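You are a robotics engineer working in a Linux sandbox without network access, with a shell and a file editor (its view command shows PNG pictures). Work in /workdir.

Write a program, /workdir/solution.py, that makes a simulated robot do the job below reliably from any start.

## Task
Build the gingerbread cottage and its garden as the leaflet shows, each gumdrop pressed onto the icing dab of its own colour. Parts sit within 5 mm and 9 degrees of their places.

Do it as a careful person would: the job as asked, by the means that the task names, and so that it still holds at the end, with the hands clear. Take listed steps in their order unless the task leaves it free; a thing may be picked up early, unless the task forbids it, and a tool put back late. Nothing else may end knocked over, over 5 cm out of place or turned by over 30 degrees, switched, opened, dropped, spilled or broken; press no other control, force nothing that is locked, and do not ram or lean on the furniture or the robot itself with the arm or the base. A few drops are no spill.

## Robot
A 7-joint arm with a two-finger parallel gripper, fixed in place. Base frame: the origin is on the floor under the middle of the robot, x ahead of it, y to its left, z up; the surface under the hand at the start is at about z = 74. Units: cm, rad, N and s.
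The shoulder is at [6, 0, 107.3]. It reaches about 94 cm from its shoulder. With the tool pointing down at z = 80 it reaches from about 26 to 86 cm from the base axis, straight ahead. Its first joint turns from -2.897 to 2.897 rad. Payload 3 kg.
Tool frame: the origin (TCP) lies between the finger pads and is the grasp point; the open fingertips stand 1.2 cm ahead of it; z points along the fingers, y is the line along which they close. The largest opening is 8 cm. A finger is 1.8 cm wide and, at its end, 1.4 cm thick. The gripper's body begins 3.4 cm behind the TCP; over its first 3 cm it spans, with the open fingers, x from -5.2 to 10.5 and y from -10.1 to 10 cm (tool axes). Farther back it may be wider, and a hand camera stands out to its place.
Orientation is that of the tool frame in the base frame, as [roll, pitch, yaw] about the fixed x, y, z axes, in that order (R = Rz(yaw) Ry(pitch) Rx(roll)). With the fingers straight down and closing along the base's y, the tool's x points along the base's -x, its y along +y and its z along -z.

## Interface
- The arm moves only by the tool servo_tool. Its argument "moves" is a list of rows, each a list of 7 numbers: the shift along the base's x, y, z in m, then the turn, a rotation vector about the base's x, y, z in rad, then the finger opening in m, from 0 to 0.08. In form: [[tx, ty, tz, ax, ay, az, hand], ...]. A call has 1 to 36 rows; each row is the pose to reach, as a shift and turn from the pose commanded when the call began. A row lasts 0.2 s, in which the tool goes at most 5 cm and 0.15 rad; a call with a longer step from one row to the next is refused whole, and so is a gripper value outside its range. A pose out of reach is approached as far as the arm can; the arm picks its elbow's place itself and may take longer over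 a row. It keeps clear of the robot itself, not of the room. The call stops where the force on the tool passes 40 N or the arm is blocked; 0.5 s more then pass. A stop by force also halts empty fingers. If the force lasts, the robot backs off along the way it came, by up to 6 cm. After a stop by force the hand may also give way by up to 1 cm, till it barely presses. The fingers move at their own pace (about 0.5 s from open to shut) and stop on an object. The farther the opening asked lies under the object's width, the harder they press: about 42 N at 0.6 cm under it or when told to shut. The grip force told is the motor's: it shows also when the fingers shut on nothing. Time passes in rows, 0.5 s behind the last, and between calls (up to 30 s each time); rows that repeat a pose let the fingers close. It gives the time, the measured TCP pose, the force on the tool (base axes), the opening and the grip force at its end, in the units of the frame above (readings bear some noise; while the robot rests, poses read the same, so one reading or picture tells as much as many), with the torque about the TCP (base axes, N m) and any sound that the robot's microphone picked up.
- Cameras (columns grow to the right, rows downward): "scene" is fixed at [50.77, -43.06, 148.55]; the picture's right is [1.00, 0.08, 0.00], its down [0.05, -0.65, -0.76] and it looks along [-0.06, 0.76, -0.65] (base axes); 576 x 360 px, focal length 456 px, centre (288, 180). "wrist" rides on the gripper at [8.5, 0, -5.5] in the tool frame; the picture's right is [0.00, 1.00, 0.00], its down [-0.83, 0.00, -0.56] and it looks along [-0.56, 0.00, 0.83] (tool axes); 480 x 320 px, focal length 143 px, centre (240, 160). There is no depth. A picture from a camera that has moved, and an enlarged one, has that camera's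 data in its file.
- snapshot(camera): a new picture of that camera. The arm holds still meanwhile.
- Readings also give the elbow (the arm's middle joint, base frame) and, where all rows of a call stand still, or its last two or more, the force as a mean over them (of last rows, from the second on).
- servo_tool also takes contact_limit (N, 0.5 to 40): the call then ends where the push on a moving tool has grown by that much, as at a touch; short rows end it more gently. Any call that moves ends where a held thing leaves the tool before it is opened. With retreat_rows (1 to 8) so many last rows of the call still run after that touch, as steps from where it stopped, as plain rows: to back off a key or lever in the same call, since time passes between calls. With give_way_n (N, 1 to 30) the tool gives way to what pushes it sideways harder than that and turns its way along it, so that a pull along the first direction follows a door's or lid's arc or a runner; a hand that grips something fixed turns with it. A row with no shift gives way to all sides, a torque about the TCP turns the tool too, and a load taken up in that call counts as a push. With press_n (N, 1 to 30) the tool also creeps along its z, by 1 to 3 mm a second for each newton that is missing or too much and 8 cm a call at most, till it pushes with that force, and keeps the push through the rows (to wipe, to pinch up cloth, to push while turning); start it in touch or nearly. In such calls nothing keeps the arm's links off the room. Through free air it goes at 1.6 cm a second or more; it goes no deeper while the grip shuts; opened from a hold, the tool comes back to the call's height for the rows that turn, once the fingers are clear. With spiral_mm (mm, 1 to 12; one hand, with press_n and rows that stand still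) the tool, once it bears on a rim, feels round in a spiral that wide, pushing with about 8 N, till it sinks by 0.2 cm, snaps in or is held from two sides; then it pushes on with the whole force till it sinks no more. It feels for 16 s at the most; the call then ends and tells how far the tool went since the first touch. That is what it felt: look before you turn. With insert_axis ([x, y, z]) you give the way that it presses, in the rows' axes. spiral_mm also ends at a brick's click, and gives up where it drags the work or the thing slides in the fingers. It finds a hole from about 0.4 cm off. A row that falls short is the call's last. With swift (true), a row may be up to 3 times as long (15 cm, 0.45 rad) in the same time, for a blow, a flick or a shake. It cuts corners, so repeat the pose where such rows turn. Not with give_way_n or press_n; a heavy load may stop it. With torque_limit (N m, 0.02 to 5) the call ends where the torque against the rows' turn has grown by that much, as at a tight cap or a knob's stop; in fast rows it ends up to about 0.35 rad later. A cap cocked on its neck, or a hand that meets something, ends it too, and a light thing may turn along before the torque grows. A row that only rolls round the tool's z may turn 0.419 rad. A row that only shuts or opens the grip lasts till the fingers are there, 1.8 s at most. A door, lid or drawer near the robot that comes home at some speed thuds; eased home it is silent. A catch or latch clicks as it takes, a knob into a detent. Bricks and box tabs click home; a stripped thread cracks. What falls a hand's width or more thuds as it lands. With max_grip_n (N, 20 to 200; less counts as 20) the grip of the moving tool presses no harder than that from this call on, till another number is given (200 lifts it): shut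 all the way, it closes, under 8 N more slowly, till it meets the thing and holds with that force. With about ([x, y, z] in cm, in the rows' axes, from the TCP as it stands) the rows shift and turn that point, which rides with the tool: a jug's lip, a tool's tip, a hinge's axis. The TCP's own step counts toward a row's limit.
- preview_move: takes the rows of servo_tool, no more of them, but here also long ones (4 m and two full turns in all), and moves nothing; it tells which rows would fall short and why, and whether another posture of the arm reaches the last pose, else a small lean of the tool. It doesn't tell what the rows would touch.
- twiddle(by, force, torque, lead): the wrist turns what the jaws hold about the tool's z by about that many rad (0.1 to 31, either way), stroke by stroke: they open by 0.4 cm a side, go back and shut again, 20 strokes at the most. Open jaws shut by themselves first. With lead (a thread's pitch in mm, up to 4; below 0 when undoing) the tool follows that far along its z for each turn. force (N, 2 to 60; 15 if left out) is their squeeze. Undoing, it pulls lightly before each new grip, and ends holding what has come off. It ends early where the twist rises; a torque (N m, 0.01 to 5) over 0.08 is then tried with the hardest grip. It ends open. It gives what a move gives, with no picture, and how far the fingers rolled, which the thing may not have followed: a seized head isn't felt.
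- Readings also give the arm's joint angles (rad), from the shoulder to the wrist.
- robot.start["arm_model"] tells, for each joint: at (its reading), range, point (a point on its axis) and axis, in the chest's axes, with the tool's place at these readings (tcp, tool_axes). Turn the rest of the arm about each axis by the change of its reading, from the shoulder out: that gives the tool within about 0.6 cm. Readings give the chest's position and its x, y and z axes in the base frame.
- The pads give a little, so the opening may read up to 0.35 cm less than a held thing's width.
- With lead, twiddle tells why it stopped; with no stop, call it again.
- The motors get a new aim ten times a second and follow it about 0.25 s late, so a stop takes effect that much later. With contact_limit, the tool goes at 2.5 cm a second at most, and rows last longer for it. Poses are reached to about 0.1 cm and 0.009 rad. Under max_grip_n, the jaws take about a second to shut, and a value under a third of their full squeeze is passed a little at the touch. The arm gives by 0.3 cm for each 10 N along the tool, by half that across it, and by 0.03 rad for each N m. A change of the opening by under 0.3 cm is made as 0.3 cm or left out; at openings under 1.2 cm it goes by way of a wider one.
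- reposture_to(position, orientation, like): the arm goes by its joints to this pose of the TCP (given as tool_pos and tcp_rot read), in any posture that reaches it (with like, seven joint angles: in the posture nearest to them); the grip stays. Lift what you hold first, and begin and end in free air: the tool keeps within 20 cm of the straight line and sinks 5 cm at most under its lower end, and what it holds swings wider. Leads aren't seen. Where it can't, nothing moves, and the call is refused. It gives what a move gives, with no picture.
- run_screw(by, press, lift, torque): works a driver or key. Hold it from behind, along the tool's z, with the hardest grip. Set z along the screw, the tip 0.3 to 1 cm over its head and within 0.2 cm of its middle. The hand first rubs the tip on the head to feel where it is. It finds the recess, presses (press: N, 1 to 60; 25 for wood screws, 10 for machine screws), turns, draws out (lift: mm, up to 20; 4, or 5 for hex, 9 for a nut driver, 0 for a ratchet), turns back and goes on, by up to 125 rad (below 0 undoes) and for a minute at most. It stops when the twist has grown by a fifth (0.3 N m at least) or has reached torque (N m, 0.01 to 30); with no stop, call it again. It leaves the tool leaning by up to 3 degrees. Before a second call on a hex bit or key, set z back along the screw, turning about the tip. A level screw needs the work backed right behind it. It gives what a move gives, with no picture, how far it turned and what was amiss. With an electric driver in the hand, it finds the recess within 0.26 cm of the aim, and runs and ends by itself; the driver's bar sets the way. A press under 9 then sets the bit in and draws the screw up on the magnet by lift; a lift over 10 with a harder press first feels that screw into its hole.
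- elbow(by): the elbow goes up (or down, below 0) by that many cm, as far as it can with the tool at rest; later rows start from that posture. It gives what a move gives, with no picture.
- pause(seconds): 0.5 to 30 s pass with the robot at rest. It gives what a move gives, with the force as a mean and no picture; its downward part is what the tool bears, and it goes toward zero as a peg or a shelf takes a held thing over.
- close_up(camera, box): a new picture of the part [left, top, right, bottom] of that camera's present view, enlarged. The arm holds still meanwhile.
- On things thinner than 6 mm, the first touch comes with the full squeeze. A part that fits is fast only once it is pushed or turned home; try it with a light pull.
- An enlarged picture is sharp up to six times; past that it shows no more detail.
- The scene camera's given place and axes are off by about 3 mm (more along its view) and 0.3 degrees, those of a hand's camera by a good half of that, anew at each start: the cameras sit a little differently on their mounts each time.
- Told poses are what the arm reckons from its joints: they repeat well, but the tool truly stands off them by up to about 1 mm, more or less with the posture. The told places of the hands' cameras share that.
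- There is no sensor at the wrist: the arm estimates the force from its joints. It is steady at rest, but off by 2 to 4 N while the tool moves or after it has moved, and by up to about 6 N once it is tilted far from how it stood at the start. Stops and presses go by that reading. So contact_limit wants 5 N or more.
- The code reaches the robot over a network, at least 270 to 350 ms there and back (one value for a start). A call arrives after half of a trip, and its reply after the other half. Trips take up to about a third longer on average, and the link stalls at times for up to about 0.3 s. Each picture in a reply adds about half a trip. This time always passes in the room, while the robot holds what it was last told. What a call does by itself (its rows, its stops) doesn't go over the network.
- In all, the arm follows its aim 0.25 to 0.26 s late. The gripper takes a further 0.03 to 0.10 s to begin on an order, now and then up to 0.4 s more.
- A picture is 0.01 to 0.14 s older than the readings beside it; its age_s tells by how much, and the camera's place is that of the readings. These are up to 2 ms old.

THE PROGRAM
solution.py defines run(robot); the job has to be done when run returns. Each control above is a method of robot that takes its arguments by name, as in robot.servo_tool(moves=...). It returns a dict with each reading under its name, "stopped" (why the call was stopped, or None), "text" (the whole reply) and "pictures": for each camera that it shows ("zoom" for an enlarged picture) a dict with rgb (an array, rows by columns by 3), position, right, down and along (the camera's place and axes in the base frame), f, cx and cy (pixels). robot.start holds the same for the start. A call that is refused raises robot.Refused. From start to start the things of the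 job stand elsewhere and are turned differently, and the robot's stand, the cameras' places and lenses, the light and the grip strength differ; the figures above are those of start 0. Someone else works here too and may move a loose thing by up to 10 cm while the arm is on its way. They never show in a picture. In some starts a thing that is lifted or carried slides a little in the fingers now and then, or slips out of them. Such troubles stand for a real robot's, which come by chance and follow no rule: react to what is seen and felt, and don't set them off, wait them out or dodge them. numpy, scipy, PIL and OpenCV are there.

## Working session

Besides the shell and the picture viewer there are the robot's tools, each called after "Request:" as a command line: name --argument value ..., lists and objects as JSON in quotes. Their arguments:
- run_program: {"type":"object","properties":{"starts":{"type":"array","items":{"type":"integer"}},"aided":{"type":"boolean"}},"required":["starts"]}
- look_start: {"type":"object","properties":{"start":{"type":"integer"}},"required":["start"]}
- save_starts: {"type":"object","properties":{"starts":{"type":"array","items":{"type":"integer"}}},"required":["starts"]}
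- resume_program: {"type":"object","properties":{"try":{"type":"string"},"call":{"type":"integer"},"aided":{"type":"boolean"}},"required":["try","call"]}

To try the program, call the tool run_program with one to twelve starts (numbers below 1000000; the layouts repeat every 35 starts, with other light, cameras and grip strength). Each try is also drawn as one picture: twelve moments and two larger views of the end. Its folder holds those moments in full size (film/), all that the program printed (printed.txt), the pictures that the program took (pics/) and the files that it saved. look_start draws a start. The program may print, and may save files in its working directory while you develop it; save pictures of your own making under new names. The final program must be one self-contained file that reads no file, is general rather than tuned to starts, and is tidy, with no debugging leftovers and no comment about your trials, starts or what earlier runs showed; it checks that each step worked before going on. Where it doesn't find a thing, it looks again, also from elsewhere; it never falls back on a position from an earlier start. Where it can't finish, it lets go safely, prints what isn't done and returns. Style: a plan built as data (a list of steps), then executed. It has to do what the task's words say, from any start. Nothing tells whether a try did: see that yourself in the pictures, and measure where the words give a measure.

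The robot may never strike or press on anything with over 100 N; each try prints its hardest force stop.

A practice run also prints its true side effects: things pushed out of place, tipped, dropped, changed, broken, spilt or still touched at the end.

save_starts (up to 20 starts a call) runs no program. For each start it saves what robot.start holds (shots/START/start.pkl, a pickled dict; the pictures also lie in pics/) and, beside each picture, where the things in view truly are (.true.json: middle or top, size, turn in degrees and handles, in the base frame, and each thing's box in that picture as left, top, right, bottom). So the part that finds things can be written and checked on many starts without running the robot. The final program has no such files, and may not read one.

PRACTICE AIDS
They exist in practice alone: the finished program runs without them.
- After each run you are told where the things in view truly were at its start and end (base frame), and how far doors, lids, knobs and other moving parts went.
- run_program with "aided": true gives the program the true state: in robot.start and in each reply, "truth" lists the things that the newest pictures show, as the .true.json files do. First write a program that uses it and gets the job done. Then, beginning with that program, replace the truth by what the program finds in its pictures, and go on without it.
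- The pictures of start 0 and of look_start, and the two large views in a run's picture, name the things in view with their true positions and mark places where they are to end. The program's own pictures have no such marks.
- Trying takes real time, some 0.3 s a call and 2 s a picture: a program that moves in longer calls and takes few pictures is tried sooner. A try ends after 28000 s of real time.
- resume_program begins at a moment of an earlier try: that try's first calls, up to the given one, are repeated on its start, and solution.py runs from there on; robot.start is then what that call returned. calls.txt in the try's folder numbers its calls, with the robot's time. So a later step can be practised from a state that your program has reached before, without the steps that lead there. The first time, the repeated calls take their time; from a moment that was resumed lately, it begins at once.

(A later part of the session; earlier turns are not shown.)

```bash
cd /workdir && cat src/d_scene.py src/e_plan.py
```

```text
# ------------------------------------------------------------------ what is where

FULL_TURN = np.arange(45) * 2 * np.pi / 45
# how a thing is searched for: its yaws, pixels per cm, and the slack of its fit (shifts and turns, in its own axes)
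SEARCH = {
    "board": (FULL_TURN, 1.6, [0.5, 0.5, 0.1, 0.002, 0.002, 0.04]),
    "rack": (FULL_TURN, 2.0, [0.5, 0.5, 0.05, 0.002, 0.002, 0.04]),
    "roof": (FULL_TURN[:23], 3.0, [0.5, 0.5, 0.1, 0.01, 0.01, 0.05]),
    "wafer": (FULL_TURN[:23], 3.5, [0.5, 0.5, 0.06, 0.001, 0.02, 0.05]),
    "gumdrop": ([0.0], 5.0, [0.5, 0.5, 0.3, 0.001, 0.001, 0.001]),
}
IN_RACK = [0.4, 0.2, 0.05, 0.03, 0.004, 0.02]


class Thing:
    """A thing with its pose, which rides with its carrier: the rack that it stands in, or the board."""

    def __init__(self, name, carrier=None, local=None):
        self.name, self.kind, self.shape = name, name.split()[-1], SHAPES[name]
        self.carrier, self.local = carrier, local
        self.on_edge = any(name == part for content in RACKS.values() for part, _ in content)
        self.placed = False

    @property
    def T(self):
        if self.carrier is None:
            return self.local
        return None if self.carrier.T is None else self.carrier.T @ self.local

    @T.setter
    def T(self, T):
        self.local = T if self.carrier is None else inv(self.carrier.T) @ T

    @property
    def cloud(self):
        return apply(self.T, self.shape.cloud)


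def box_round(point, half, height=0.0):
    return point + np.array(list(itertools.product((-half, half), (-half, half), (-height, height))))


def clearance(tool, boxes, cloud):
    """How far each of the boxes, given in the tool's frame, is from the cloud and the table."""
    local = apply(inv(tool), cloud)
    local = local[((local > boxes[:, 0::2].min(0) - 3) & (local < boxes[:, 1::2].max(0) + 3)).all(1), None]
    beyond = np.maximum(boxes[:, 0::2] - local, local - boxes[:, 1::2])
    distance = np.linalg.norm(np.maximum(beyond, 0), axis=2) + np.minimum(beyond.max(2), 0)
    lowest = np.minimum(boxes[:, 0::2] * tool[2, :3], boxes[:, 1::2] * tool[2, :3]).sum(1) + tool[2, 3]
    return np.minimum(distance.min(0, initial=3.0), lowest - TABLE)


class Scene:
    """Knows the things on the table, finds them and moves the hand about between them."""

    def __init__(self, robot):
        self.arm = Arm(robot)
        self.camera = Camera(self.arm)
        self.board, self.leaflet = Thing("board"), Thing("leaflet")
        self.things = [self.board, self.leaflet]
        for name, content in RACKS.items():
            rack = Thing(name)
            self.things += [rack] + [Thing(part, rack, shift(0, y, 0.8)) for part, y in content]
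        self.things += [Thing(name) for name in ("roof", "roof", "wafer", *(colour + " gumdrop" for colour in DABS))]
        self.held, self.hold = None, np.eye(4)

    def others(self, *without):
        return [thing for thing in self.things if thing.T is not None and thing is not self.held and thing not in without]

    def obstacles(self, *without):
        return np.concatenate([np.zeros((0, 3))] + [thing.cloud for thing in self.others(*without)])

    def blockers(self, thing):
        """The prisms that may hide a part of the thing from the camera."""
        near = self.arm.aim[:3, 3] if thing is self.held else thing.T[:3, 3]
        prisms = [prism for other in self.others(thing) if np.linalg.norm((other.T[:3, 3] - near)[:2]) < 28
                  for prism in other.shape.placed(other.T) if prism.high - prism.low > 0.02]
        if self.held not in (None, thing):
            prisms += self.held.shape.placed(self.arm.aim @ self.hold)
        return prisms

    def boxes(self):
        """The hand with what it holds."""
        boxes = hand_boxes(self.arm.gap)
        if self.held:
            cloud = apply(self.hold, self.held.shape.cloud)
            boxes = np.r_[boxes, [np.c_[cloud.min(0), cloud.max(0)].ravel()]]
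        return boxes

    def route(self, goal):
        """Poses up, across and down to the goal, high enough to pass over everything and within reach."""
        arm, cloud, boxes, routes = self.arm, self.obstacles(), self.boxes(), []
        joints = arm.solve(goal)
        for rise, inward in itertools.product(np.arange(0, 41, 2), (0, 4, 9)):
            height = min(arm.aim[2, 3], goal[2, 3]) + rise
            start, end = (shift(z=max(0, height - T[2, 3])) @ T for T in (arm.aim, goal))
            way = arm.arc(start, end, joints, inward)
            if rise == 40 or all(clearance(T, boxes, cloud).min() > 2.5 for T in [start, way[-1], *way]):
                routes.append(arm.line(arm.aim, start, 2.5) + [start] + way + arm.line(end, goal, 2.5))
                if all(arm.solve(T) is not None for T in way[1:-1:2]):
                    return routes[-1]
                if len(routes) == 6:
                    break
        return routes[0]

    def travel(self, goal):
        for _ in range(3):
            if not self.held:
                self.arm.raise_elbow()
            stop = self.arm.follow(self.route(goal))
            if stop != "fell short":
                break
            self.note("short", self.arm.joints, (self.arm.tool - goal)[:3, 3])
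            self.arm.raise_elbow()
        if stop:
            raise Trouble(f"the arm was stopped on its way ({stop})")

    def viewpoints(self, point, height, slant=0.0, facing=None):
        """Poses from which the camera looks at the point, the handiest first, each from another side."""
        arm, cloud, boxes, found = self.arm, self.obstacles(), self.boxes(), []
        headings = arm.azimuth(point) + np.arange(4) * np.pi / 2 if facing is None else facing
        for heading in headings:
            for tilt, more, extra in ((-0.3, 0, 0), (-0.3, 0, 6), (0, 0.3, 0), (0.2, 0.5, 0), (-0.6, -0.3, 0), (0, 0.4, 8)):
                eye = point + (height + extra) * (UP - np.tan(slant + more) * rot(z=heading)[:3, 0])
                T = shift(*eye) @ hand_down(heading, tilt + 0.7 * slant) @ shift(*-MOUNT[:3, 3])
                q = arm.solve(T)
                if slant + more < 1 and q is not None and q[3] > 1.0 and clearance(T, boxes, cloud).min() > 2.5:
                    found.append((abs(q[6] - arm.joints[6]) + 5 * abs(more) + 0.1 * extra, T))
                    break
        return [T for _, T in sorted(found, key=lambda pair: pair[0])]

    def spot(self, thing, view, near, radius):
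        """Searches the picture for the thing, with all that it carries. Returns a score and the pose."""
        yaws, scale, _ = SEARCH[thing.kind]
        prisms = thing.shape.prisms + [prism for other in self.things if other.carrier is thing
                                       for prism in other.shape.placed(other.local)]
        taken = [(other.T, other.shape.high[:2] + min(thing.shape.high[:2]) / 2) for other in self.others(thing)
                 if other.kind in ("board", "rack") or other.name == thing.name]
        return search(view, prisms, np.r_[near[:2], TABLE + 2 * (thing is self.board)], radius, yaws, scale, taken)

    def refit(self, thing, views, reach, slack=None, enough=0.5):
        """Fits the thing's pose to the pictures. Returns whether it is there."""
        slack = SEARCH[thing.kind][2] if slack is None else slack
        T, share = fit(views, thing.shape, thing.T, slack, reach, self.blockers(thing))
        self.note("refit", thing.name, share, (inv(thing.T) @ T)[:3, 3], rotvec(inv(thing.T) @ T))
        if share > enough:
            thing.T = T
        return share > enough

    def turn_right_way(self, rack, view):
        """A rack looks the same either way round, so the outlines of the biscuits in it decide."""
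        def agreement(T):
            rack.T = T
            return sum(fit([view], part.shape, part.T, IN_RACK, 0.5, self.blockers(part))[1]
                       for part in self.others() if part.carrier is rack)

        rack.T = max((rack.T, rack.T @ rot(z=np.pi)), key=agreement)

    def sweep(self, azimuth, offsets):
        """Pictures from high up, at these angles round the shoulder."""
        for offset in offsets:
            point = self.arm.polar(azimuth + offset, 60, TABLE)
            self.travel(shift(*point + 42 * UP) @ hand_down(azimuth + offset + np.pi / 2, -0.3) @ shift(*-MOUNT[:3, 3]))
            yield self.camera.shoot(apply(shift(*point) @ rot(z=azimuth + offset), box_round(0, 1) * [32, 20, 0]))

    def survey(self):
        """Finds the board, where the fixed camera points or else anywhere in reach, and then all the rest."""
        arm, fixed = self.arm, self.arm.robot.start["pictures"]["scene"]
        focus = np.array(fixed["position"]) + np.array(fixed["along"]) * (TABLE - fixed["position"][2]) / fixed["along"][2]
        arm.move(shift(z=max(0, TABLE + 32 - arm.aim[2, 3])) @ arm.aim)
        for view in self.sweep(arm.azimuth(focus), (0, -0.4, 0.4, 0.8, -0.8, -1.2)):
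            score, T = self.spot(self.board, view, view.eye, 26)
            if score > 0.33:
                self.board.T = T
                if self.refit(self.board, [view], 1.0):
                    break
        else:
            raise Trouble("the cake board isn't in sight")
        icing = apply(self.board.T, np.mgrid[-13:13.1, -10:10.1, 0:1].reshape(3, -1).T)
        self.camera.white = self.camera.white * np.median(view.sample(view.project(icing)[None])[0], 0)
        calibrated, views = self.camera.calibrate(), []
        for view in self.sweep(arm.azimuth(self.board.T[:3, 3]), (-0.7, -0.35, 0, 0.35, 0.7)):
            views.append(view)
            calibrated = calibrated or self.camera.calibrate()
        self.find_leaflet()
        for thing in self.things[2:]:
            if thing.carrier is None:
                score, T = max((self.spot(thing, view, view.eye, 32) for view in views), key=lambda pair: pair[0])
                thing.T = T if score > 0.4 else None
                self.note("survey", thing.name, score, T[:3, 3])

    def find_leaflet(self):
        """The leaflet stands behind the board and is only in the way; its foot tells where."""
        arm, middle = self.arm, self.board.T[:3, 3]
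        azimuth = arm.azimuth(middle)
        near = arm.polar(azimuth, arm.radius(middle) + 24, TABLE)
        self.travel(shift(*arm.polar(azimuth, arm.radius(middle) - 5, TABLE + 36)) @ hand_down(azimuth, -0.1))
        view = self.camera.shoot(box_round(near, 34))
        foot = Prism("paper", rectangle(-21, 21, 0, 4), -0.3, 0, self.leaflet.shape.prisms[0].frame)
        score, T = search(view, [foot], near, 12, azimuth - np.pi / 2 + np.arange(-5, 6) * 0.14, 1.5)
        self.note("leaflet", score, T[:3, 3], self.camera.white, self.camera.amend[:3, 3])
        if score > 0.25:
            self.leaflet.T = T
            self.refit(self.leaflet, [view], 2.0, [2, 2, 0.05, 0.003, 0.003, 0.1])

    def locate(self, thing):
        """Finds a thing on the table afresh: where it last was, from two sides, then all over. Returns the picture."""
        for wide in (False, True):
            if wide:
                views = self.sweep(self.arm.azimuth(self.board.T[:3, 3]), (0.9, 0.55, 0.2, -0.15, -0.5, -0.85))
                score, T = max((self.spot(thing, view, view.eye, 34) for view in views), key=lambda pair: pair[0])
                thing.T = T if score > 0.3 else None
            if thing.T is None:
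                continue
            near, size = thing.T[:3, 3], max(thing.shape.high[:2])
            for viewpoint in self.viewpoints(near, 22 + size)[:2]:
                self.travel(viewpoint)
                view = self.camera.shoot(box_round(near, 8 + size / 2))
                score, T = self.spot(thing, view, near, 12)
                self.note("spot", thing.name, score, T[:3, 3] - near)
                if score > 0.4:
                    thing.T = T
                    if self.refit(thing, [view], 0.7):
                        if thing.kind == "rack":
                            self.turn_right_way(thing, view)
                        return view
        raise Trouble(f"the {thing.name} isn't in sight")

    def examine(self, thing):
        """Measures a part that should stand in its rack or on the board, a biscuit by its face. Returns the picture."""
        middle, expected, blockers = apply(thing.T, thing.shape.middle), thing.T, self.blockers(thing)
        marks = apply(expected, thing.shape.marks[:, 0] + 0.1 * unit(thing.shape.marks[:, 2:].sum(1)))

        def hidden(T):
            return np.any([prism.hides((T @ MOUNT)[:3, 3], marks) for prism in blockers], 0).mean().round(1)

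        if thing.on_edge:
            viewpoints = self.viewpoints(middle, 19, 0.65, yaw_of(expected) + np.pi / 2 + np.array([0, np.pi, 0.5, np.pi - 0.5]))
            slack, starts = [0.5, 0.1, 0.4, 0.04, 0.08, 0.03], [shift(), shift(z=1), shift(1.3), shift(-1.3)]
            starts += [shift(-2 * tilt, 0, 0.5) @ rot(y=tilt) for tilt in (0.2, -0.2, 0.4, -0.4)]
        else:
            viewpoints = self.viewpoints(middle, 19, 0.65) if thing.kind == "gumdrop" else self.viewpoints(middle, 22)
            slack, starts = [0.6, 0.6, 0.15, 0.03, 0.05, 0.08], [shift(), shift(1.2), shift(-1.2), shift(y=1.2), shift(y=-1.2)]
        for viewpoint in sorted(viewpoints, key=hidden)[:2]:
            self.travel(viewpoint)
            view = self.camera.shoot(np.r_[thing.cloud, box_round(middle, 5, 3)])
            self.refit(thing.carrier, [view], 0.4, [0.1, 0.1, 0.05, 0.001, 0.001, 0.003])
            blockers, best = self.blockers(thing), (None, 0.6)
            for start in starts:
                best = max(best, fit([view], thing.shape, thing.T @ start, slack, 0.9, blockers), key=lambda pair: pair[1])
                if best[1] > 0.8:
                    break
            if best[0] is not None:
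                self.note("examine", best[1], (inv(thing.T) @ best[0])[:3, 3], rotvec(inv(thing.T) @ best[0]))
                thing.T = best[0]
                return view
        raise Trouble(f"the {thing.name} isn't where it should be")


# ------------------------------------------------------------------ the plan

Grip = namedtuple("Grip", "holds opening squeeze width turns")
Way = namedtuple("Way", "entry descent play corner press", defaults=(0.55, None, False))
Step = namedtuple("Step", "part goal way")

LEANS = np.arange(-5, 6) * 0.15


def holds(xs, zs, headings=(np.pi,), tilts=LEANS, rolls=(0,), cost=0.0, off_centre=0.015):
    """Poses of the tool in a part's axes, with the pads' middle at x, z; the first of each is the best liked."""
    return [(cost + off_centre * x ** 2 + 0.3 * abs(z - zs[0]) + 2 * abs(roll),
             shift(x, 0, z) @ hand_down(heading, tilt) @ rot(x=roll) @ shift(z=-0.3))
            for x, z, heading, tilt, roll in itertools.product(xs, zs, headings, tilts, rolls)]


def by_faces(xs, zs, opening=1.5):
    return Grip(holds(xs, zs, (np.pi, 0), off_centre=0.25), opening, 0.46, 0.6, 2)


# opening and squeeze: what the jaws are asked for; width: of the part between them; turns: ways round that it is the same
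GRIPS = {
    "wall": by_faces([0], [6.45, 6.75]),
    "window gable": by_faces([0], [8.7, 9.2]),
    "doorway gable": by_faces([0], [8.7, 9.2]),
    "door": by_faces([0, 0.6, -0.6], [4.75, 5.0, 5.25], 1.3),
    "forked tree": by_faces([0], [7.6, 7.9]),
    "pointed tree": by_faces([0], [8.2]),
    "fence": by_faces([0, 0.75, -0.75, 1.5, -1.5, 2.2, -2.2], [3.65, 3.3, 3.9]),
    "roof": Grip(holds([0], [1.85], tilts=LEANS + 0.05) + holds([0], [1.85], tilts=LEANS - 0.05)
                 + holds([0], [2.0], (np.pi / 2,), cost=0.3), 2.5, 1.44, 1.66, 2),
    "wafer": Grip(holds([0, 2.5, -2.5, 4.5, -4.5], [1.12, 1.35], rolls=(0, 0.13, -0.13, 0.24, -0.24)), 2.4, 1.2, 1.4, 2),
    **{colour + " gumdrop": Grip(holds([0], [1.42, 1.65]), 3.2, 1.75, 2.0, 24) for colour in DABS},
}


def into_slot(shape, goal):
    """One corner of the foot enters first and guides the rest. The part drops the last bit, as bending snaps it."""
    reach = np.abs(shape.cloud[shape.cloud[:, 2] < 0.1, 0]).max()
    slant = np.clip(0.42 / reach, 0.08, 0.22)

    def corner(inward, height, tilt):
        return goal @ shift(reach - inward, 0, height) @ rot(y=tilt) @ shift(-reach)

    descent = [corner(0.3, 0.6, slant), corner(-0.02, 0.6, slant), corner(-0.06, 0.55, slant / 2), corner(-0.06, 0.4, 0)]
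    return Way(corner(0.3, 1.35, slant), descent, 0.27, np.array([reach, 0, 0]))


def over_notches(depth):
    return lambda _, goal: Way(shift(z=depth + 0.6) @ goal, [shift(z=depth / 2) @ goal, shift(z=0.2) @ goal])


def onto_rests(_, goal):
    return Way(shift(z=1.7) @ goal, [shift(z=0.22) @ goal])


def onto_icing(_, goal):
    return Way(shift(z=1.2) @ goal, [shift(z=0.05) @ goal], press=True)


def slot(index):
    x, y, half_x, half_y = SLOTS[index]
    return shift(x, y, -1.0) @ rot(z=np.pi / 2 * (half_y > half_x))


def roof(side):
    """A panel on the gables' slopes, against the stops at the eaves."""
    return HOUSE @ rot(z=side) @ shift(6.56, 0, 4.48) @ rot(y=np.radians(40)) @ shift(-4.15)


HOUSE = shift(-4.5, 3.5)
PLAN = [
    Step("wall", slot(0), into_slot),
    Step("wall", slot(1), into_slot),
    Step("window gable", HOUSE @ shift(y=4.8), over_notches(5.9)),
    Step("doorway gable", HOUSE @ shift(y=-4.8), over_notches(5.9)),
    Step("door", slot(2), into_slot),
    Step("roof", roof(0), onto_rests),
    Step("roof", roof(np.pi), onto_rests),
    Step("wafer", HOUSE @ shift(z=9.9) @ rot(z=np.pi / 2), onto_rests),
    Step("forked tree", slot(3), into_slot),
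    Step("pointed tree", slot(3) @ shift(z=1.0) @ rot(z=np.pi / 2), over_notches(7.0)),
    Step("fence", slot(4), into_slot),
    Step("fence", slot(5), into_slot),
    *(Step(colour + " gumdrop", shift(*DABS[colour], 0.3), onto_icing) for colour in ("red", "yellow", "green", "purple")),
]
```

```bash
cd /workdir && cat src/f_build.py; cat mk.sh; cat dev/hook.py 2>/dev/null; ls dev; cat dev/sum.py dev/rp.py dev/s3.py
```

```text
# ------------------------------------------------------------------ building

NUDGES = (0, 0, 0.05, -0.05)
GIVE = 0.03  # cm for each N on the tool


def distance(shape, A, B):
    """How far the shape's farthest-moved point lies apart between two poses."""
    return np.linalg.norm(apply(A, shape.cloud) - apply(B, shape.cloud), axis=1).max()


def stance(thing):
    """The thing's pose once the fingers have closed on it, which stands a leaning biscuit up."""
    T = thing.T
    return T @ rot(x=-np.arctan2(T[2, 1], T[2, 2])) if thing.on_edge else T


def ways_round(thing):
    turns = GRIPS[thing.name].turns
    return [rot(z=2 * np.pi * k / turns) for k in range(turns)]


def awkwardness(tools, boxes, cloud):
    """What speaks against coming down to these poses of the hand: its lean and all that is near it."""
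    tools = [shift(z=7) @ tools[0], shift(z=3) @ tools[0], *tools]
    room = np.min([clearance(T, boxes, cloud) for T in tools], 0)
    fingers, body = room[:8].min(), room[8:].min()
    return lean(tools[-1]) ** 2 + 3 * max(0, 0.5 - fingers) ** 2 + 2 * max(0, 1 - body) ** 2 + 5 * (body < 0.25)


class Builder(Scene):
    """Carries out the steps of the plan."""

    def note(self, *a):
        pass

    def around(self, thing, T):
        """The points of all other things near the pose T."""
        cloud = self.obstacles(thing)
        return cloud[np.linalg.norm((cloud - T[:3, 3])[:, :2], axis=1) < 24]

    def within_reach(self, *tools, rises=(0, 9)):
        return all(self.arm.solve(shift(z=rise) @ T) is not None for T in tools for rise in rises)

    def choose(self, thing, step, failed):
        """The hold, and the ways round of the part and of its place, that suit both taking and placing it best."""
        grip = GRIPS[thing.name]
        boxes, body = hand_boxes(grip.opening), np.c_[thing.shape.low, thing.shape.high].reshape(1, 6)
        starts = [stance(thing) @ turn for turn in ways_round(thing)]
        goals = [self.board.T @ step.goal @ turn for turn in ways_round(thing)]
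        ways = [step.way(thing.shape, goal) for goal in goals]
        at_start, at_goal = self.around(thing, starts[0]), self.around(thing, goals[0])
        built = [other for other in self.others(thing) if other.carrier is self.board]
        crowding = [20 * max(0, 0.4 - min([clearance(way.entry, body, other.cloud)[0] for other in built], default=1))
                    for way in ways]
        prisms = [prism for other in built for prism in other.shape.placed(other.T)]

        def taking(k, G):
            tool = starts[k] @ G
            return awkwardness([tool], boxes, at_start) + sum(abs(tool[:3, 1] @ T[:3, 1]) > 0.9 for T in failed), [tool]

        def placing(k, G):
            entry, corner = ways[k].entry, ways[k].corner
            cost = awkwardness([entry @ G, goals[k] @ G], boxes, at_goal) + crowding[k]
            if corner is not None:
                eye, corner = (entry @ G @ MOUNT)[:3, 3], apply(entry, [corner * 1.05])
                cost += 0.5 * any(prism.hides(eye, corner)[0] for prism in prisms + thing.shape.placed(entry))
                cost += 0.3 * (1 - unit(eye - corner[0])[2])
            return cost, [entry @ G, goals[k] @ G]

        def cheapest(rate, G, limit):
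            for (cost, tools), k in sorted(((rate(k, G), k) for k in range(grip.turns)), key=lambda option: option[0][0]):
                if cost < limit and self.within_reach(*tools):
                    return cost, k
            return np.inf, 0

        best = (12.0, None, 0, 0)
        for cost, G in sorted(grip.holds, key=lambda hold: hold[0] + lean(hold[1]) ** 2):
            if cost + lean(G) ** 2 < best[0]:
                take, start = cheapest(taking, G, best[0] - cost)
                place, goal = cheapest(placing, G, best[0] - cost - take) if take < np.inf else (np.inf, 0)
                if place < np.inf:
                    best = (cost + take + place, G, start, goal)
        cost, G, start, goal = best
        if G is None:
            raise Trouble(f"the {thing.name} can't be reached")
        self.note("choose", thing.name, cost, G[:3, 3], G[2, 0], G[0, 0])
        return G, ways_round(thing)[start], step.goal @ ways_round(thing)[goal]

    def take(self, thing, step, failed):
        """Finds the part, grips and lifts it. Returns its place on the board, the way round that suits the grip."""
        arm, grip = self.arm, GRIPS[thing.name]
        overview = self.locate(thing.carrier or thing)
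        if thing.carrier and failed:
            overview = self.examine(thing)
        G, turn, goal = self.choose(thing, step, failed)
        thing.T = thing.T @ turn
        if thing.on_edge:
            arm.jaws(0.0)
        arm.jaws(grip.opening)
        self.travel(shift(z=3.5) @ stance(thing) @ G)
        view = self.camera.shoot(thing.cloud)
        if not (self.refit(thing, [view], 0.7, IN_RACK, 0.6) if thing.on_edge
                else self.refit(thing, [view], 0.6) and self.refit(thing, [overview, view], 0.4)):
            raise Trouble(f"the {thing.name} has been moved")
        tool = stance(thing) @ G
        mouth = shift(*(thing.T @ G - tool)[:3, 3]) @ tool
        arm.move(shift(z=3) @ mouth, shift(z=2) @ mouth, step=1.5)
        failed.append(tool)
        if arm.move(mouth, tool, step=0.6, contact_limit=8):
            raise Trouble(f"the fingers met something beside the {thing.name}")
        self.held, self.hold, self.gripped, self.origin = thing, inv(G), inv(G), stance(thing)
        arm.jaws(grip.squeeze)
        self.note("gripped", arm.gap, arm.reply["finger_force"])
        if abs(arm.gap - grip.width) > 0.05 + 0.05 * grip.width:
            self.let_go()
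            raise Trouble(f"the fingers missed the {thing.name}")
        arm.move(shift(z=0.5) @ arm.aim, shift(z=3.5) @ arm.aim, step=1.0)
        self.check_grip()
        return goal

    def has_hold(self):
        grip = GRIPS[self.held.name]
        return self.arm.gap > (grip.squeeze + grip.width) / 2 - 0.01

    def check_grip(self):
        if not self.has_hold():
            raise Trouble(f"the {self.held.name} has slipped out of the fingers")

    def let_go(self):
        self.arm.jaws(GRIPS[self.held.name].opening)
        self.held = None
        self.arm.move(shift(z=0.6) @ self.arm.aim, shift(z=4) @ self.arm.aim, step=1.2)

    def sight(self, goal, corner=None, reach=0.25, pushed=False):
        """Measures the board and the part in the fingers together. Returns the part's pose on the board."""
        self.check_grip()
        thing, T = self.held, self.arm.aim @ self.hold
        views = [self.camera.shoot(np.r_[apply(T, thing.shape.cloud), box_round((self.board.T @ goal)[:3, 3], 9)])]
        if corner is not None:
            views.append(self.camera.shoot(box_round(apply(T, corner), 1.5)))
        self.board_seen = self.refit(self.board, views, reach, np.array([1, 1, 0.4, 0.005, 0.005, 0.025]) * reach / 2)
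        blockers = self.blockers(thing)
        slid = slide(views[0], thing.shape, self.gripped, 0.6 if pushed else 0.1, blockers)
        self.gripped = shift(z=slid) @ self.gripped
        slack = [0.08, 0.02, 0.08, 0.004, 0.006 if thing.on_edge and not pushed else 0.03, 0.004]
        numbers, share = adjust(views, thing.shape, lambda x, view: view.tool @ pose(x[:3], x[3:]) @ self.gripped, slack, 0.35, blockers)
        self.hold = pose(numbers[:3], numbers[3:]) @ self.gripped
        self.note("slid" if slid else "sight", self.board_seen, slid, share, numbers[:3], numbers[3:])
        return inv(self.board.T) @ views[0].tool @ self.hold

    def reach_for(self, T):
        """The tool's pose that brings the held part to the pose T on the board."""
        return self.board.T @ T @ inv(self.hold)

    def hover(self, goal, way):
        """Carries the part to above its place, higher than all that is built, and makes sure of the board."""
        tallest = max(other.cloud[:, 2].max() for other in self.others() if self.board in (other, other.carrier))
        rise = max(3, tallest + 1.5 - apply(self.board.T @ way.entry, self.held.shape.cloud)[:, 2].min())
        for _ in range(2):
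            self.travel(self.reach_for(shift(z=rise) @ way.entry))
            self.sight(goal, reach=0.7)
            if self.board_seen:
                return
            self.locate(self.board)

    def line_up(self, goal, way, pushed):
        """Brings the held part to the start of its way in."""
        boxes, cloud = hand_boxes(GRIPS[self.held.name].opening), self.around(self.held, self.board.T @ goal)
        for _ in range(3):
            tools = [self.reach_for(T) for T in (way.entry, *way.descent)]
            if min(clearance(T, boxes, cloud)[8:].min() for T in tools) < 0.1 or not self.within_reach(*tools, rises=[0]):
                raise Trouble(f"the {self.held.name} has shifted too far in the fingers")
            self.arm.move(shift(z=0.6) @ tools[0], step=1.5)
            self.arm.move(tools[0], step=0.3)
            T = self.sight(goal, way.corner, pushed=pushed)
            self.note("entry", (inv(way.entry) @ T)[:3, 3], distance(self.held.shape, T, way.entry))
            if distance(self.held.shape, T, way.entry) < 0.2:
                return

    def seat(self, goal, step):
        """Brings the held part into its place, anew and a little to the side if it meets something on the way."""
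        arm = self.arm
        for count, nudge in enumerate(NUDGES):
            way = step.way(self.held.shape, goal @ shift(y=nudge))
            self.line_up(goal, way, pushed=count > 0)
            free, start, tools = arm.force[2], arm.aim, [self.reach_for(T) for T in way.descent for _ in range(2)]
            stop = arm.move(*tools, step=0.4, contact_limit=9)
            self.check_grip()
            short = arm.tool[2, 3] - tools[-1][2, 3] + GIVE * max(0, arm.force[2] - free)
            self.note("stage", stop and "STOP", short, arm.force[2] - free, (inv(tools[-1]) @ arm.tool)[:3, 3])
            if short < way.play:
                return
            arm.move(shift(z=max(0, start[2, 3] + 0.4 - arm.aim[2, 3])) @ arm.aim, step=0.6)
        raise Trouble(f"the {self.held.name} doesn't go into its place")

    def inspect(self, thing, goal):
        """Makes sure that the part that has been let go sits in its place."""
        thing.carrier, thing.local = self.board, goal
        self.examine(thing)
        error = inv(goal) @ thing.local
        off, turned = np.linalg.norm(apply(error, thing.shape.middle) - thing.shape.middle), np.linalg.norm(rotvec(error))
        self.note("inspect", off, turned)
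        if off > 0.38 or turned > 0.12:
            raise Trouble(f"the {thing.name} doesn't sit in its place")

    def press(self, thing):
        """Pushes on the gumdrop's top with the shut fingers, a little harder each time, until it snaps fast."""
        arm, top = self.arm, shift(*apply(thing.T, thing.shape.high[2] * UP))
        boxes, cloud, heading = hand_boxes(0.0), self.around(thing, top), arm.stance(arm.aim)[2]
        options = [(0.02 * abs(turn), top @ hand_down(heading + turn, tilt) @ shift(-0.58 * np.sign(tilt), 0, -1.2))
                   for turn in np.arange(-12, 12) * np.pi / 12 for tilt in LEANS]
        options.sort(key=lambda option: option[0] + awkwardness([shift(z=-0.2) @ option[1]], boxes, cloud))
        tool = next((T for _, T in options if self.within_reach(T)), None)
        if tool is None:
            raise Trouble(f"the {thing.name} can't be reached")
        arm.jaws(0.0)
        self.travel(shift(z=1.5) @ tool)
        arm.move(shift(z=0.3) @ tool, step=0.6)
        for depth in np.arange(0.3, 2.0, 0.15):
            arm.move(shift(z=-depth) @ tool, shift(z=-depth) @ tool, step=0.15)
            self.note("press", lean(tool), depth, arm.force, arm.tool[2, 3] - tool[2, 3])
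            if "snap" in arm.heard or arm.force[2] > 34 or arm.tool[2, 3] < tool[2, 3] - 0.7:
                break
        arm.move(shift(z=0.5) @ tool, shift(z=4) @ tool, step=1.2)
        if "snap" not in arm.heard:
            raise Trouble(f"the {thing.name} doesn't snap on")

    def recover(self):
        """Frees the hand after trouble; a part that it still holds goes back to where it came from."""
        arm, thing = self.arm, self.held
        arm.move(shift(z=2) @ arm.aim, step=1.0)
        if thing and self.has_hold():
            tool = self.origin @ inv(self.hold)
            self.travel(shift(z=3) @ tool)
            arm.move(shift(z=0.1) @ tool, step=0.5, contact_limit=8)
        if thing:
            if not thing.carrier:
                thing.T = shift(*(arm.aim[:3, 3] - thing.T[:3, 3])[:2]) @ thing.T
            self.let_go()

    def withdraw(self):
        """Lifts the hand well clear of everything."""
        arm = self.arm
        try:
            if self.held:
                self.recover()
            self.travel(shift(*arm.polar(arm.azimuth(arm.aim[:3, 3]), 50, TABLE + 34)) @ hand_down(arm.stance(arm.aim)[2]))
        except (Trouble, arm.robot.Refused) as trouble:
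            print(f"The hand couldn't withdraw: {trouble}.")

    def do(self, step):
        """Carries out one step, starting it afresh after trouble."""
        thing = next(thing for thing in self.things if thing.name == step.part and not thing.placed)
        failed, self.arm.heard = [], ""
        for attempts_left in range(5, -1, -1):
            try:
                goal = self.take(thing, step, failed)
                way = step.way(thing.shape, goal)
                self.hover(goal, way)
                self.seat(goal, step)
                self.let_go()
                self.inspect(thing, goal)
                if way.press and "snap" not in self.arm.heard:
                    self.press(thing)
                thing.placed, thing.local = True, goal
                return
            except Trouble as trouble:
                self.note("trouble", trouble)
                self.recover()
                if not attempts_left:
                    raise


def run(robot):
    builder, to_do = Builder(robot), list(PLAN)
    try:
        builder.survey()
        while to_do:
            builder.do(to_do[0])
            to_do.pop(0)
    except (Trouble, robot.Refused) as trouble:
        print(f"Stopped because {trouble}. Not done: {', '.join(step.part for step in to_do)}.")
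    builder.withdraw()
#!/bin/sh
cd /workdir; cat src/*.py dev/main.py $1 > solution.py; python3 -m py_compile solution.py && python3 -m pyflakes solution.py 2>/dev/null; true

# ---- dev hook
import pickle, builtins, time as _time
_LOG=open('log.txt','w')
def log(*a): _LOG.write(' '.join(str(np.round(x,3).tolist()) if isinstance(x,(np.ndarray,np.floating,float)) else str(x) for x in a)+'\n'); _LOG.flush()
class Spy:
    def __init__(s,r): s._r=r; s.start=r.start; s.Refused=r.Refused; s.n=0; s.truth={}; s.note(r.start)
    def note(s,rep):
        s.last=rep
        if 'truth' in rep: s.now=rep['truth']
    def __getattr__(s,k):
        f=getattr(s._r,k)
        def g(**kw):
            rep=f(**kw); s.n+=1; s.note(rep); return rep
        return g
an.py
an2.py
an3.py
an4.py
an5.py
an6.py
b1.py
b2.py
b3.py
b4.py
base.py
c1.py
c2.py
cal1.py
cal2.py
cal3.py
col1.py
d1.py
d2.py
d3.py
ds.py
ed.py
f1.py
f2.py
first2.py
hook.py
lib.py
main.py
mont.py
o1.py
o2.py
o3.py
o4.py
p1.py
p2.py
q1.py
r1.py
r2.py
r3.py
res.sh
rp.py
s1.py
s2.py
s3.py
s4.py
s5.py
sum.py
t1.py
t2.py
t3.py
t4.py
t5.py
t6.py
tools.py
v1.py
x_bend.py
x_bend2.py
x_miss.py
x_press.py
import sys,glob,re
for d in sorted(glob.glob(f'/workdir/runs/{sys.argv[1]}*')):
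    o=d.split('/')[-1]+':'; P=None
    for l in open(d+'/log.txt'):
        w=l.split()
        if len(w)<2 or not w[0].isdigit(): continue
        n=w[0]
        if w[1]=='===': o+=f' |{n} '+''.join(x[:3] for x in w[3:w.index('clock')][:1])+' '
        elif w[1]=='stage': o+=('s' if w[2]=='None' else 'S')+(f'{float(w[3]):.2f}'[1:] if float(w[3])>.15 else '')
        elif w[1]=='entry': o+='e'
        elif w[1]=='slid': o+=f'~{float(w[3]):.1f}'
        elif w[1]=='pushed': o+='p'
        elif w[1]=='sight' and w[2]=='False': o+='B'
        elif w[1]=='inspect':
            if float(w[2])>.22 or float(w[3])>.06: o+=f'({float(w[2]):.2f} r{float(w[3]):.2f})'
        elif w[1]=='trouble': o+=f'<{n} '+' '.join(w[2:])[:70].replace('the ','')+'>'
        elif w[1]=='SOUND': o+=f'!' if 'snap' in l else f'<{n} {l.strip().split("SOUND")[1][-40:]}>'
        elif w[1]=='press': P=l
        elif w[1]=='STOP' and 'as much as was asked' not in l: o+=f'<{n} STOP {l.split(":")[1][:32] if ":" in l else l[:50]}>'
        elif w[1]=='EXC': o+=' EXC '+[x for x in open(d+'/log.txt').read().split('EXC')[1].split('\n') if x.strip()][-2][-80:]
        elif w[1]=='END': o+=f' END {n}'
    p=open(d+'/printed.txt').read().strip()
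    print(o+('\n   PRINTED: '+p[-300:] if p else ''))
from lib import *
import json, os
def load(run):
    d=glob.glob(f'/workdir/runs/{run}*')[0]; rec,states=pickle.load(open(d+'/rec.pkl','rb'))
    return d,rec,states
def reply(d,rec,n):
    rep=dict(rec[n][2])
    if n==0: rep['pictures']={k:dict(p,rgb=np.array(Image.open(f'{d}/pics/000_{k}.png').convert('RGB'))) for k,p in rep['pictures'].items()}
    elif rec[n][0]=='close_up':
        f=sorted(glob.glob(d+'/pics/*_zoom.png'),key=lambda f:int(os.path.basename(f).split('_')[0]))[sum(x[0]=='close_up' for x in rec[:n])]
        rep['pictures']={'zoom':dict(rep['pictures']['zoom'],rgb=np.array(Image.open(f).convert('RGB')))}
    return rep
class Diverged(Exception): pass
class Replay:
    Refused=ValueError
    def __init__(s,run,n=0): s.d,s.rec,s.states=load(run); s.n=n; s.start=reply(s.d,s.rec,0)
    def __getattr__(s,k):
        def g(**kw):
            s.n+=1
            if s.n>=len(s.rec) or s.rec[s.n][0]!=k: raise Diverged(s.n)
            return reply(s.d,s.rec,s.n)
        return g
def _f(x):
    if isinstance(x,(np.ndarray,np.floating,float)): return str(np.round(x,3).tolist()).replace(', ',' ')
    return str(x)
def builder(run,n,quiet=False):
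    """Builder at the step that began at or before call n"""
    r=Replay(run); n0=max(k for k in r.states if k<=n); r.n=n0; b=Builder(r)
    idx,things,b.camera.white,b.camera.amend,aim,b.arm.opening=r.states[n0]
    for t,(nm_,c,l) in zip(b.things,things): t.carrier=None if c is None else b.things[c]; t.local=l
    b.arm.read([x for x in r.rec[:n0+1] if x[0]!='close_up'][-1][2]); b.arm.aim=aim
    b.note=(lambda *a:None) if quiet else lambda *a:print(r.n,*map(_f,a))
    return b,r,PLAN[idx]
_C={}
def at(run,n,quiet=True):
    """Builder in the state just after picture n, and that view"""
    if run not in _C: r=Replay(run); _C[run]=(r,pickle.load(open(r.d+'/shots.pkl','rb')))
    r,shots=_C[run]; b=Builder(r); things,held,b.hold,b.camera.white,b.camera.amend,b.arm.aim,gap=shots[n]; r.n=n
    for t,(nm_,c,l) in zip(b.things,things): t.carrier=None if c is None else b.things[c]; t.local=l
    b.held=None if held is None else b.things[held]; b.arm.read([x for x in r.rec[:n+1] if 'joint angles' in x[2]][-1][2]); b.arm.gap=gap
    b.note=(lambda *a:None) if quiet else lambda *a:print(r.n,*map(_f,a))
    return b,View(reply(r.d,r.rec,n)['pictures']['zoom'],b.camera.white,b.camera.amend,gap)
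def shots(run):
    d=glob.glob(f'/workdir/runs/{run}*')[0]; return pickle.load(open(d+'/shots.pkl','rb'))
from s1 import *
import collections
G=collections.defaultdict(list)
DR=np.arange(-.3,1.0,.025)
def scan(v,sh,hold,bl):
    sg=trace(v,sh,v.tool@shift(z=.3)@hold,.7,bl)
    if sg is None: return None
    at_=lambda d:(v.project(apply(v.tool@shift(z=d)@hold,sg['points']))*sg['normal']).sum(1)
    E=np.array([at_(d) for d in DR]); sens=np.abs(E[-1]-E[0])/1.3/sg['zoom']
    ok=sg['outline']&(sens>.3)
    gaps=(E[:,:,None]-sg['found'])/(sg['zoom']*sens+1e-6)[:,None]
    sc=(sg['merit']/(1+(gaps/.08)**2)**2).max(2)[:,ok].sum(1)
    return sc,ok.sum()
for run in sorted(os.path.basename(r) for k in ('028','030','031') for r in glob.glob(f'/workdir/runs/{k}*')):
    for ep in episodes(run):
        name=ep[0][1]; sh=SHAPES[name]; nominal=ep[0][3]
        if name in('roof',) or 'gum' in name: continue
        for i,(n,_,tool,hold,t) in enumerate(ep[:2]):
            b,v=at(run,n); b.hold=nominal; P=v.tool@nominal; dz=apply(P,sh.middle)[2]-t['centre'][2]
            r=scan(v,sh,nominal,b.blockers(b.held))
            if r: G[(name.split()[-1] if 'tree' not in name else name,i)].append((run,n,dz,*r))
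for k in sorted(G):
    o=''; E=[]
    for run,n,dz,sc,m in G[k]:
        d=DR[sc.argmax()]; z=sc[np.abs(DR)<.13].max(); gain=sc.max()-z
        E.append(d-dz)
        if abs(d-dz)>.17 or dz>.2: o+=f' {run[1:3]}/{run[9:]}:{n} {dz:.2f}>{d:.2f}({sc.max():.1f}/{z:.1f}/{m})'
    print(k,len(G[k]),f'med {np.median(E):.2f} mad {np.median(np.abs(E-np.median(E))):.2f} top {np.median([g[3].max() for g in G[k]]):.1f}',o[:400])
```

```bash
cd /workdir && cat dev/main.py dev/s1.py dev/s5.py dev/v1.py dev/p1.py; ls runs | tail -30; df -h /workdir | tail -1
```

```text
# ---- dev hook
import pickle, traceback, copy, time as _time
_LOG=open('log.txt','w')
def _f(x):
    if isinstance(x,(np.ndarray,np.floating,float)): return str(np.round(x,3).tolist()).replace(', ',' ')
    return str(x)
class Spy:
    def __init__(s,r): s._r=r; s.start=r.start; s.Refused=r.Refused; s.n=0; s.now=r.start.get('truth',[]); s.rec=[('start',{},s.slim(r.start))]
    def slim(s,rep):
        rep=dict(rep); rep['pictures']={k:{a:b for a,b in p.items() if a!='rgb'} for k,p in rep.get('pictures',{}).items()}; return rep
    def __getattr__(s,k):
        f=getattr(s._r,k)
        def g(**kw):
            rep=f(**kw); s.n+=1; s.rec.append((k,kw,s.slim(rep)))
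            if rep.get('truth'): s.now=rep['truth']
            for l in rep['text'].split('\n'):
                if 'heard' in l: log('SOUND',l[-100:])
            if rep.get('stopped'): log('STOP',str(rep['stopped'])[:100],rep['contact_force'])
            return rep
        return g
SPY=None
def log(*a): _LOG.write(f'{SPY.n if SPY else 0} '+' '.join(_f(x) for x in a)+'\n'); _LOG.flush()
Builder.note=lambda self,*a: log(*a)
Scene.note=lambda self,*a: log(*a)
_do=Builder.do
def _do2(self,step):
    log('=== STEP',step.part,'clock',self.arm.reply['clock'])
    SPY.states[SPY.n]=(PLAN_INDEX(step),[(t.name,None if t.carrier is None else self.things.index(t.carrier),t.local) for t in self.things],self.camera.white,self.camera.amend,self.arm.aim,self.arm.opening)
    return _do(self,step)
PLAN_INDEX=lambda step:[k for k,s in enumerate(PLAN) if s is step][0]
Builder.do=_do2
_run=run
def run(robot):
    global SPY
    SPY=Spy(robot); SPY.states={}
    try: _run(SPY)
    except Exception: log('EXC',traceback.format_exc()[-900:])
    finally:
        log('END clock',SPY.rec[-1][2].get('clock')); pickle.dump((SPY.rec,SPY.states),open('rec.pkl','wb')); pickle.dump(SPY.shots,open('shots.pkl','wb'))
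_init=Builder.__init__
def _init2(self,robot):
    _init(self,robot); SPY.b=self; SPY.shots={}
Builder.__init__=_init2
_shoot=Camera.shoot
def _shoot2(self,points):
    v=_shoot(self,points); b=SPY.b
    SPY.shots[SPY.n]=([(t.name,None if t.carrier is None else b.things.index(t.carrier),t.local) for t in b.things],None if b.held is None else b.things.index(b.held),b.hold,self.white,self.amend,b.arm.aim,b.arm.gap)
    return v
Camera.shoot=_shoot2
from rp import *
def episodes(run):
    d,rec,st=load(run); S=shots(run); cur=[]
    for n in sorted(S):
        things,held,hold,white,amend,aim,gap=S[n]
        if held is None:
            if cur: yield cur
            cur=[]; continue
        name=things[held][0]; p=rec[n][2]['pictures']['zoom']
        T=shift(*p['position']); T[:3,:3]=Rotation.from_matrix(np.array([p[k] for k in('right','down','along')]).T).as_matrix(); tool=T@inv(MOUNT)
        L=[t for t in rec[n][2].get('truth',[]) if nm(t)==name and np.linalg.norm(np.array(t['centre'])-tool[:3,3])<8]
        if L: cur.append((n,name,tool,hold,min(L,key=lambda t:np.linalg.norm(np.array(t['centre'])-tool[:3,3]))))
    if cur: yield cur
if __name__=='__main__':
  for run in sorted(os.path.basename(r) for k in sys.argv[1:] for r in glob.glob(f'/workdir/runs/{k}*')):
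    o=''
    for ep in episodes(run):
        name=ep[0][1]; sh=SHAPES[name]; nominal=ep[0][3]; last=np.zeros(2); s=''
        for n,_,tool,hold,t in ep:
            P=tool@nominal; dz=t['centre'][2]-apply(P,sh.middle)[2]; dt=t['tilt']-np.degrees(np.arccos(min(1,P[2,2])))
            dx=(np.array(t['centre'])-apply(P,sh.middle))@tool[:3,0]
            if abs(dz-last[0])>.17 or (abs(dt-last[1])>2.2 and 'wafer' not in name and 'gum' not in name): s+=f' {n}({ep.index([e for e in ep if e[0]==n][0])}):z{dz:.2f},x{dx:.2f},t{dt:.0f}'; last=np.array([dz,dt])
        if s: o+=f' [{name[:6]}{s}]'
    print(run,o)
from s1 import *
for run in sorted(os.path.basename(r) for k in sys.argv[1:] for r in glob.glob(f'/workdir/runs/{k}*')):
    log={int(l.split()[0]):l.split() for l in open(f'/workdir/runs/{run}/log.txt') if ' slid ' in l or ' sight ' in l}
    o=''
    for ep in episodes(run):
        name=ep[0][1]; sh=SHAPES[name]; nominal=ep[0][3]; est=0; s=''; bad=False
        for n,_,tool,hold,t in ep:
            if n not in log: continue
            P=tool@nominal; dz=(apply(P,sh.middle)[2]-t['centre'][2])/-tool[2,2]; dt=t['tilt']-np.degrees(np.arccos(min(1,P[2,2]))); est+=float(log[n][3])
            s+=f' {n}:{est:.2f}/{dz:.2f}'+(f't{dt:.0f}' if abs(dt)>2 else ''); bad|=abs(est-dz)>.22
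        if bad: o+=f'\n   {name[:6]} tilt{np.arctan2(nominal[0,2],-nominal[2,2]):.2f}'+s
    print(run,o)
from rp import *
def show(run,ns,cols=4,scale=.8,k=1):
    S=shots(run); ims=[]; tags=[]
    for n in ns:
        nx=min([m for m in S if m>n] or [n]); b,v=at(run,n); b2,_=at(run,nx); items=[]
        if b.held:
            i=b.things.index(b.held); same=b2.held is not None and b2.things.index(b2.held)==i
            items.append((b.held.shape,v.tool@(b2.hold if same else b.hold),b.blockers(b.held)))
        items.append((b.board.shape,b2.board.T,b.blockers(b.board)))
        for t in b2.things[2:]:
            if t is not b2.held and t.T is not None and not(b.held and b.things.index(b.held)==b2.things.index(t)) and np.linalg.norm((t.T-v.tool)[:2,3])<4 and t.kind!='rack': items.append((t.shape,t.T,b2.blockers(t)))
        ims.append(overlay(v,items,k) if OV else np.clip(v.rgb*200,0,255).astype(np.uint8)); tags.append(n)
    sheet(ims,cols,tags,scale)
OV=True
if __name__=='__main__':
    run=sys.argv[1]; a=sys.argv[2:]
    if 'raw' in a: OV=False; a.remove('raw')
    S=sorted(shots(run)); ns=[]
    for x in a:
        if '-' in x: lo,hi=map(int,x.split('-')); ns+=[n for n in S if lo<=n<=hi]
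        else: ns.append(int(x))
    show(run,ns,cols=min(4,len(ns)) if len(ns)>4 else 2,scale=.75 if len(ns)>4 else 1.3)
from lib import *
import time, json
os=__import__('os'); os.chdir('/workdir')
from o3 import tr
class R0: pass
def scene(s):
    r=R0(); r.start=pickle.load(open(f'/workdir/shots/{s}/start.pkl','rb')); b=Builder(r); T=tr(s)
    b.board.T=tpose([t for t in T if 'board' in t['name']][0])
    for rack in [t for t in b.things if t.kind=='rack']:
        names=[n for n,y in RACKS[rack.name]]; L=[t for t in T if nm(t) in names]
        c=np.mean([t['centre'] for t in L],0); F=shift(c[0],c[1],74)@rot(z=np.radians(L[0]['yaw']))
        k=[t for t in L if nm(t) in('doorway gable','forked tree')][0]; y=dict(RACKS[rack.name])[nm(k)]
        if apply(inv(F),k['centre'])[1]*y<0: F=F@rot(z=np.pi)
        rack.T=F
    used=[]
    for th in b.things:
        if th.kind in('roof','wafer','gumdrop'):
            L=[t for t in T if nm(t)==th.name and t not in used]
            if L: th.T=tpose(L[0]); used.append(L[0])
            else: th.T=shift(*b.arm.polar(b.arm.azimuth(b.board.T[:3,3])-.8,60,74))
    az=b.arm.azimuth(b.board.T[:3,3]); u=np.array([np.cos(az),np.sin(az),0]); far=(b.board.cloud@u).max()
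    p=b.board.T[:3,3]+u*(far-b.board.T[:3,3]@u+3); b.leaflet.T=shift(p[0],p[1],74)@rot(z=az-np.pi/2)
    v=View(r.start['pictures']['scene'],np.array([200,200,195.]),np.eye(4),8); v.hand=[]
    icing=apply(b.board.T, np.mgrid[-13:13.1, -10:10.1, 0:1].reshape(3, -1).T); w=np.array([200,200,195.])*np.median(v.sample(v.project(icing)[None])[0],0)
    v=View(r.start['pictures']['scene'],w,np.eye(4),8); v.hand=[]
    foot = Prism("paper", rectangle(-21, 21, 0, 4), -0.3, 0, b.leaflet.shape.prisms[0].frame)
    sc,F=search(v,[foot],b.arm.polar(az,b.arm.radius(b.board.T[:3,3])+24,74),12,az-np.pi/2+np.arange(-5,6)*.14,1.5)
    F,q=fit([v],b.leaflet.shape,F,[2,2,.05,.003,.003,.1],2); b.lq=q
    if q>.5: b.leaflet.T=F
    return b
if __name__=='__main__':
  for s in map(int,sys.argv[1:]):
    b=scene(s); o=f'{s}({b.lq:.1f}):'
    for step in PLAN:
        th=next(t for t in b.things if t.name==step.part and t.carrier is not b.board); t0=time.time()
        try: G,turn,goal=b.choose(th,step,[])
        except Trouble as e: o+=f' {e} r={b.arm.radius(th.T[:3,3]):.0f} rel={np.degrees(wrap(yaw_of(th.T)-b.arm.azimuth(th.T[:3,3]))):.0f}'; th.carrier,th.local,th.placed=b.board,step.goal,True; continue
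        way=step.way(th.shape,goal); bx=hand_boxes(GRIPS[th.name].opening); cl=b.obstacles(th)
        c1=clearance(th.T@turn@G,bx,cl); c2=np.min([clearance(b.board.T@P@G,bx,cl) for P in (way.entry,goal)],0)
        tl=np.arccos(-G[2,2]*.99999)*np.sign(G[2,0])
        if (th.name=="fence" or min(c1[8:].min(),c2[8:].min())<.6 or min(c1[:8].min(),c2[:8].min())<0): o+=f' {th.name[:5]}[{tl:.2f}{"" if G[0,0]>0 else "far"} {c1[:8].min():.1f}/{c1[8:].min():.1f} {c2[:8].min():.1f}/{c2[8:].min():.1f}'+(f' x{G[0,3]:.1f}' if th.name in('fence','door') else '')+(f' t{time.time()-t0:.0f}' if time.time()-t0>8 else '')+']'
        th.carrier,th.local,th.placed=b.board,goal,True
    print(o,flush=True)
027_start68
028_start38
028_start50
028_start61
028_start68
029_start50
030_start70
030_start71
030_start74
030_start76
030_start77
030_start79
031_start105
031_start106
031_start107
031_start108
031_start109
031_start110
032_start106
033_start106
034_start106
035_start106
036_start106
037_start111
037_start112
037_start113
038_start111
038_start112
038_start113
038_start114
/dev/vda        252G  2.7G   79G   4% /
```

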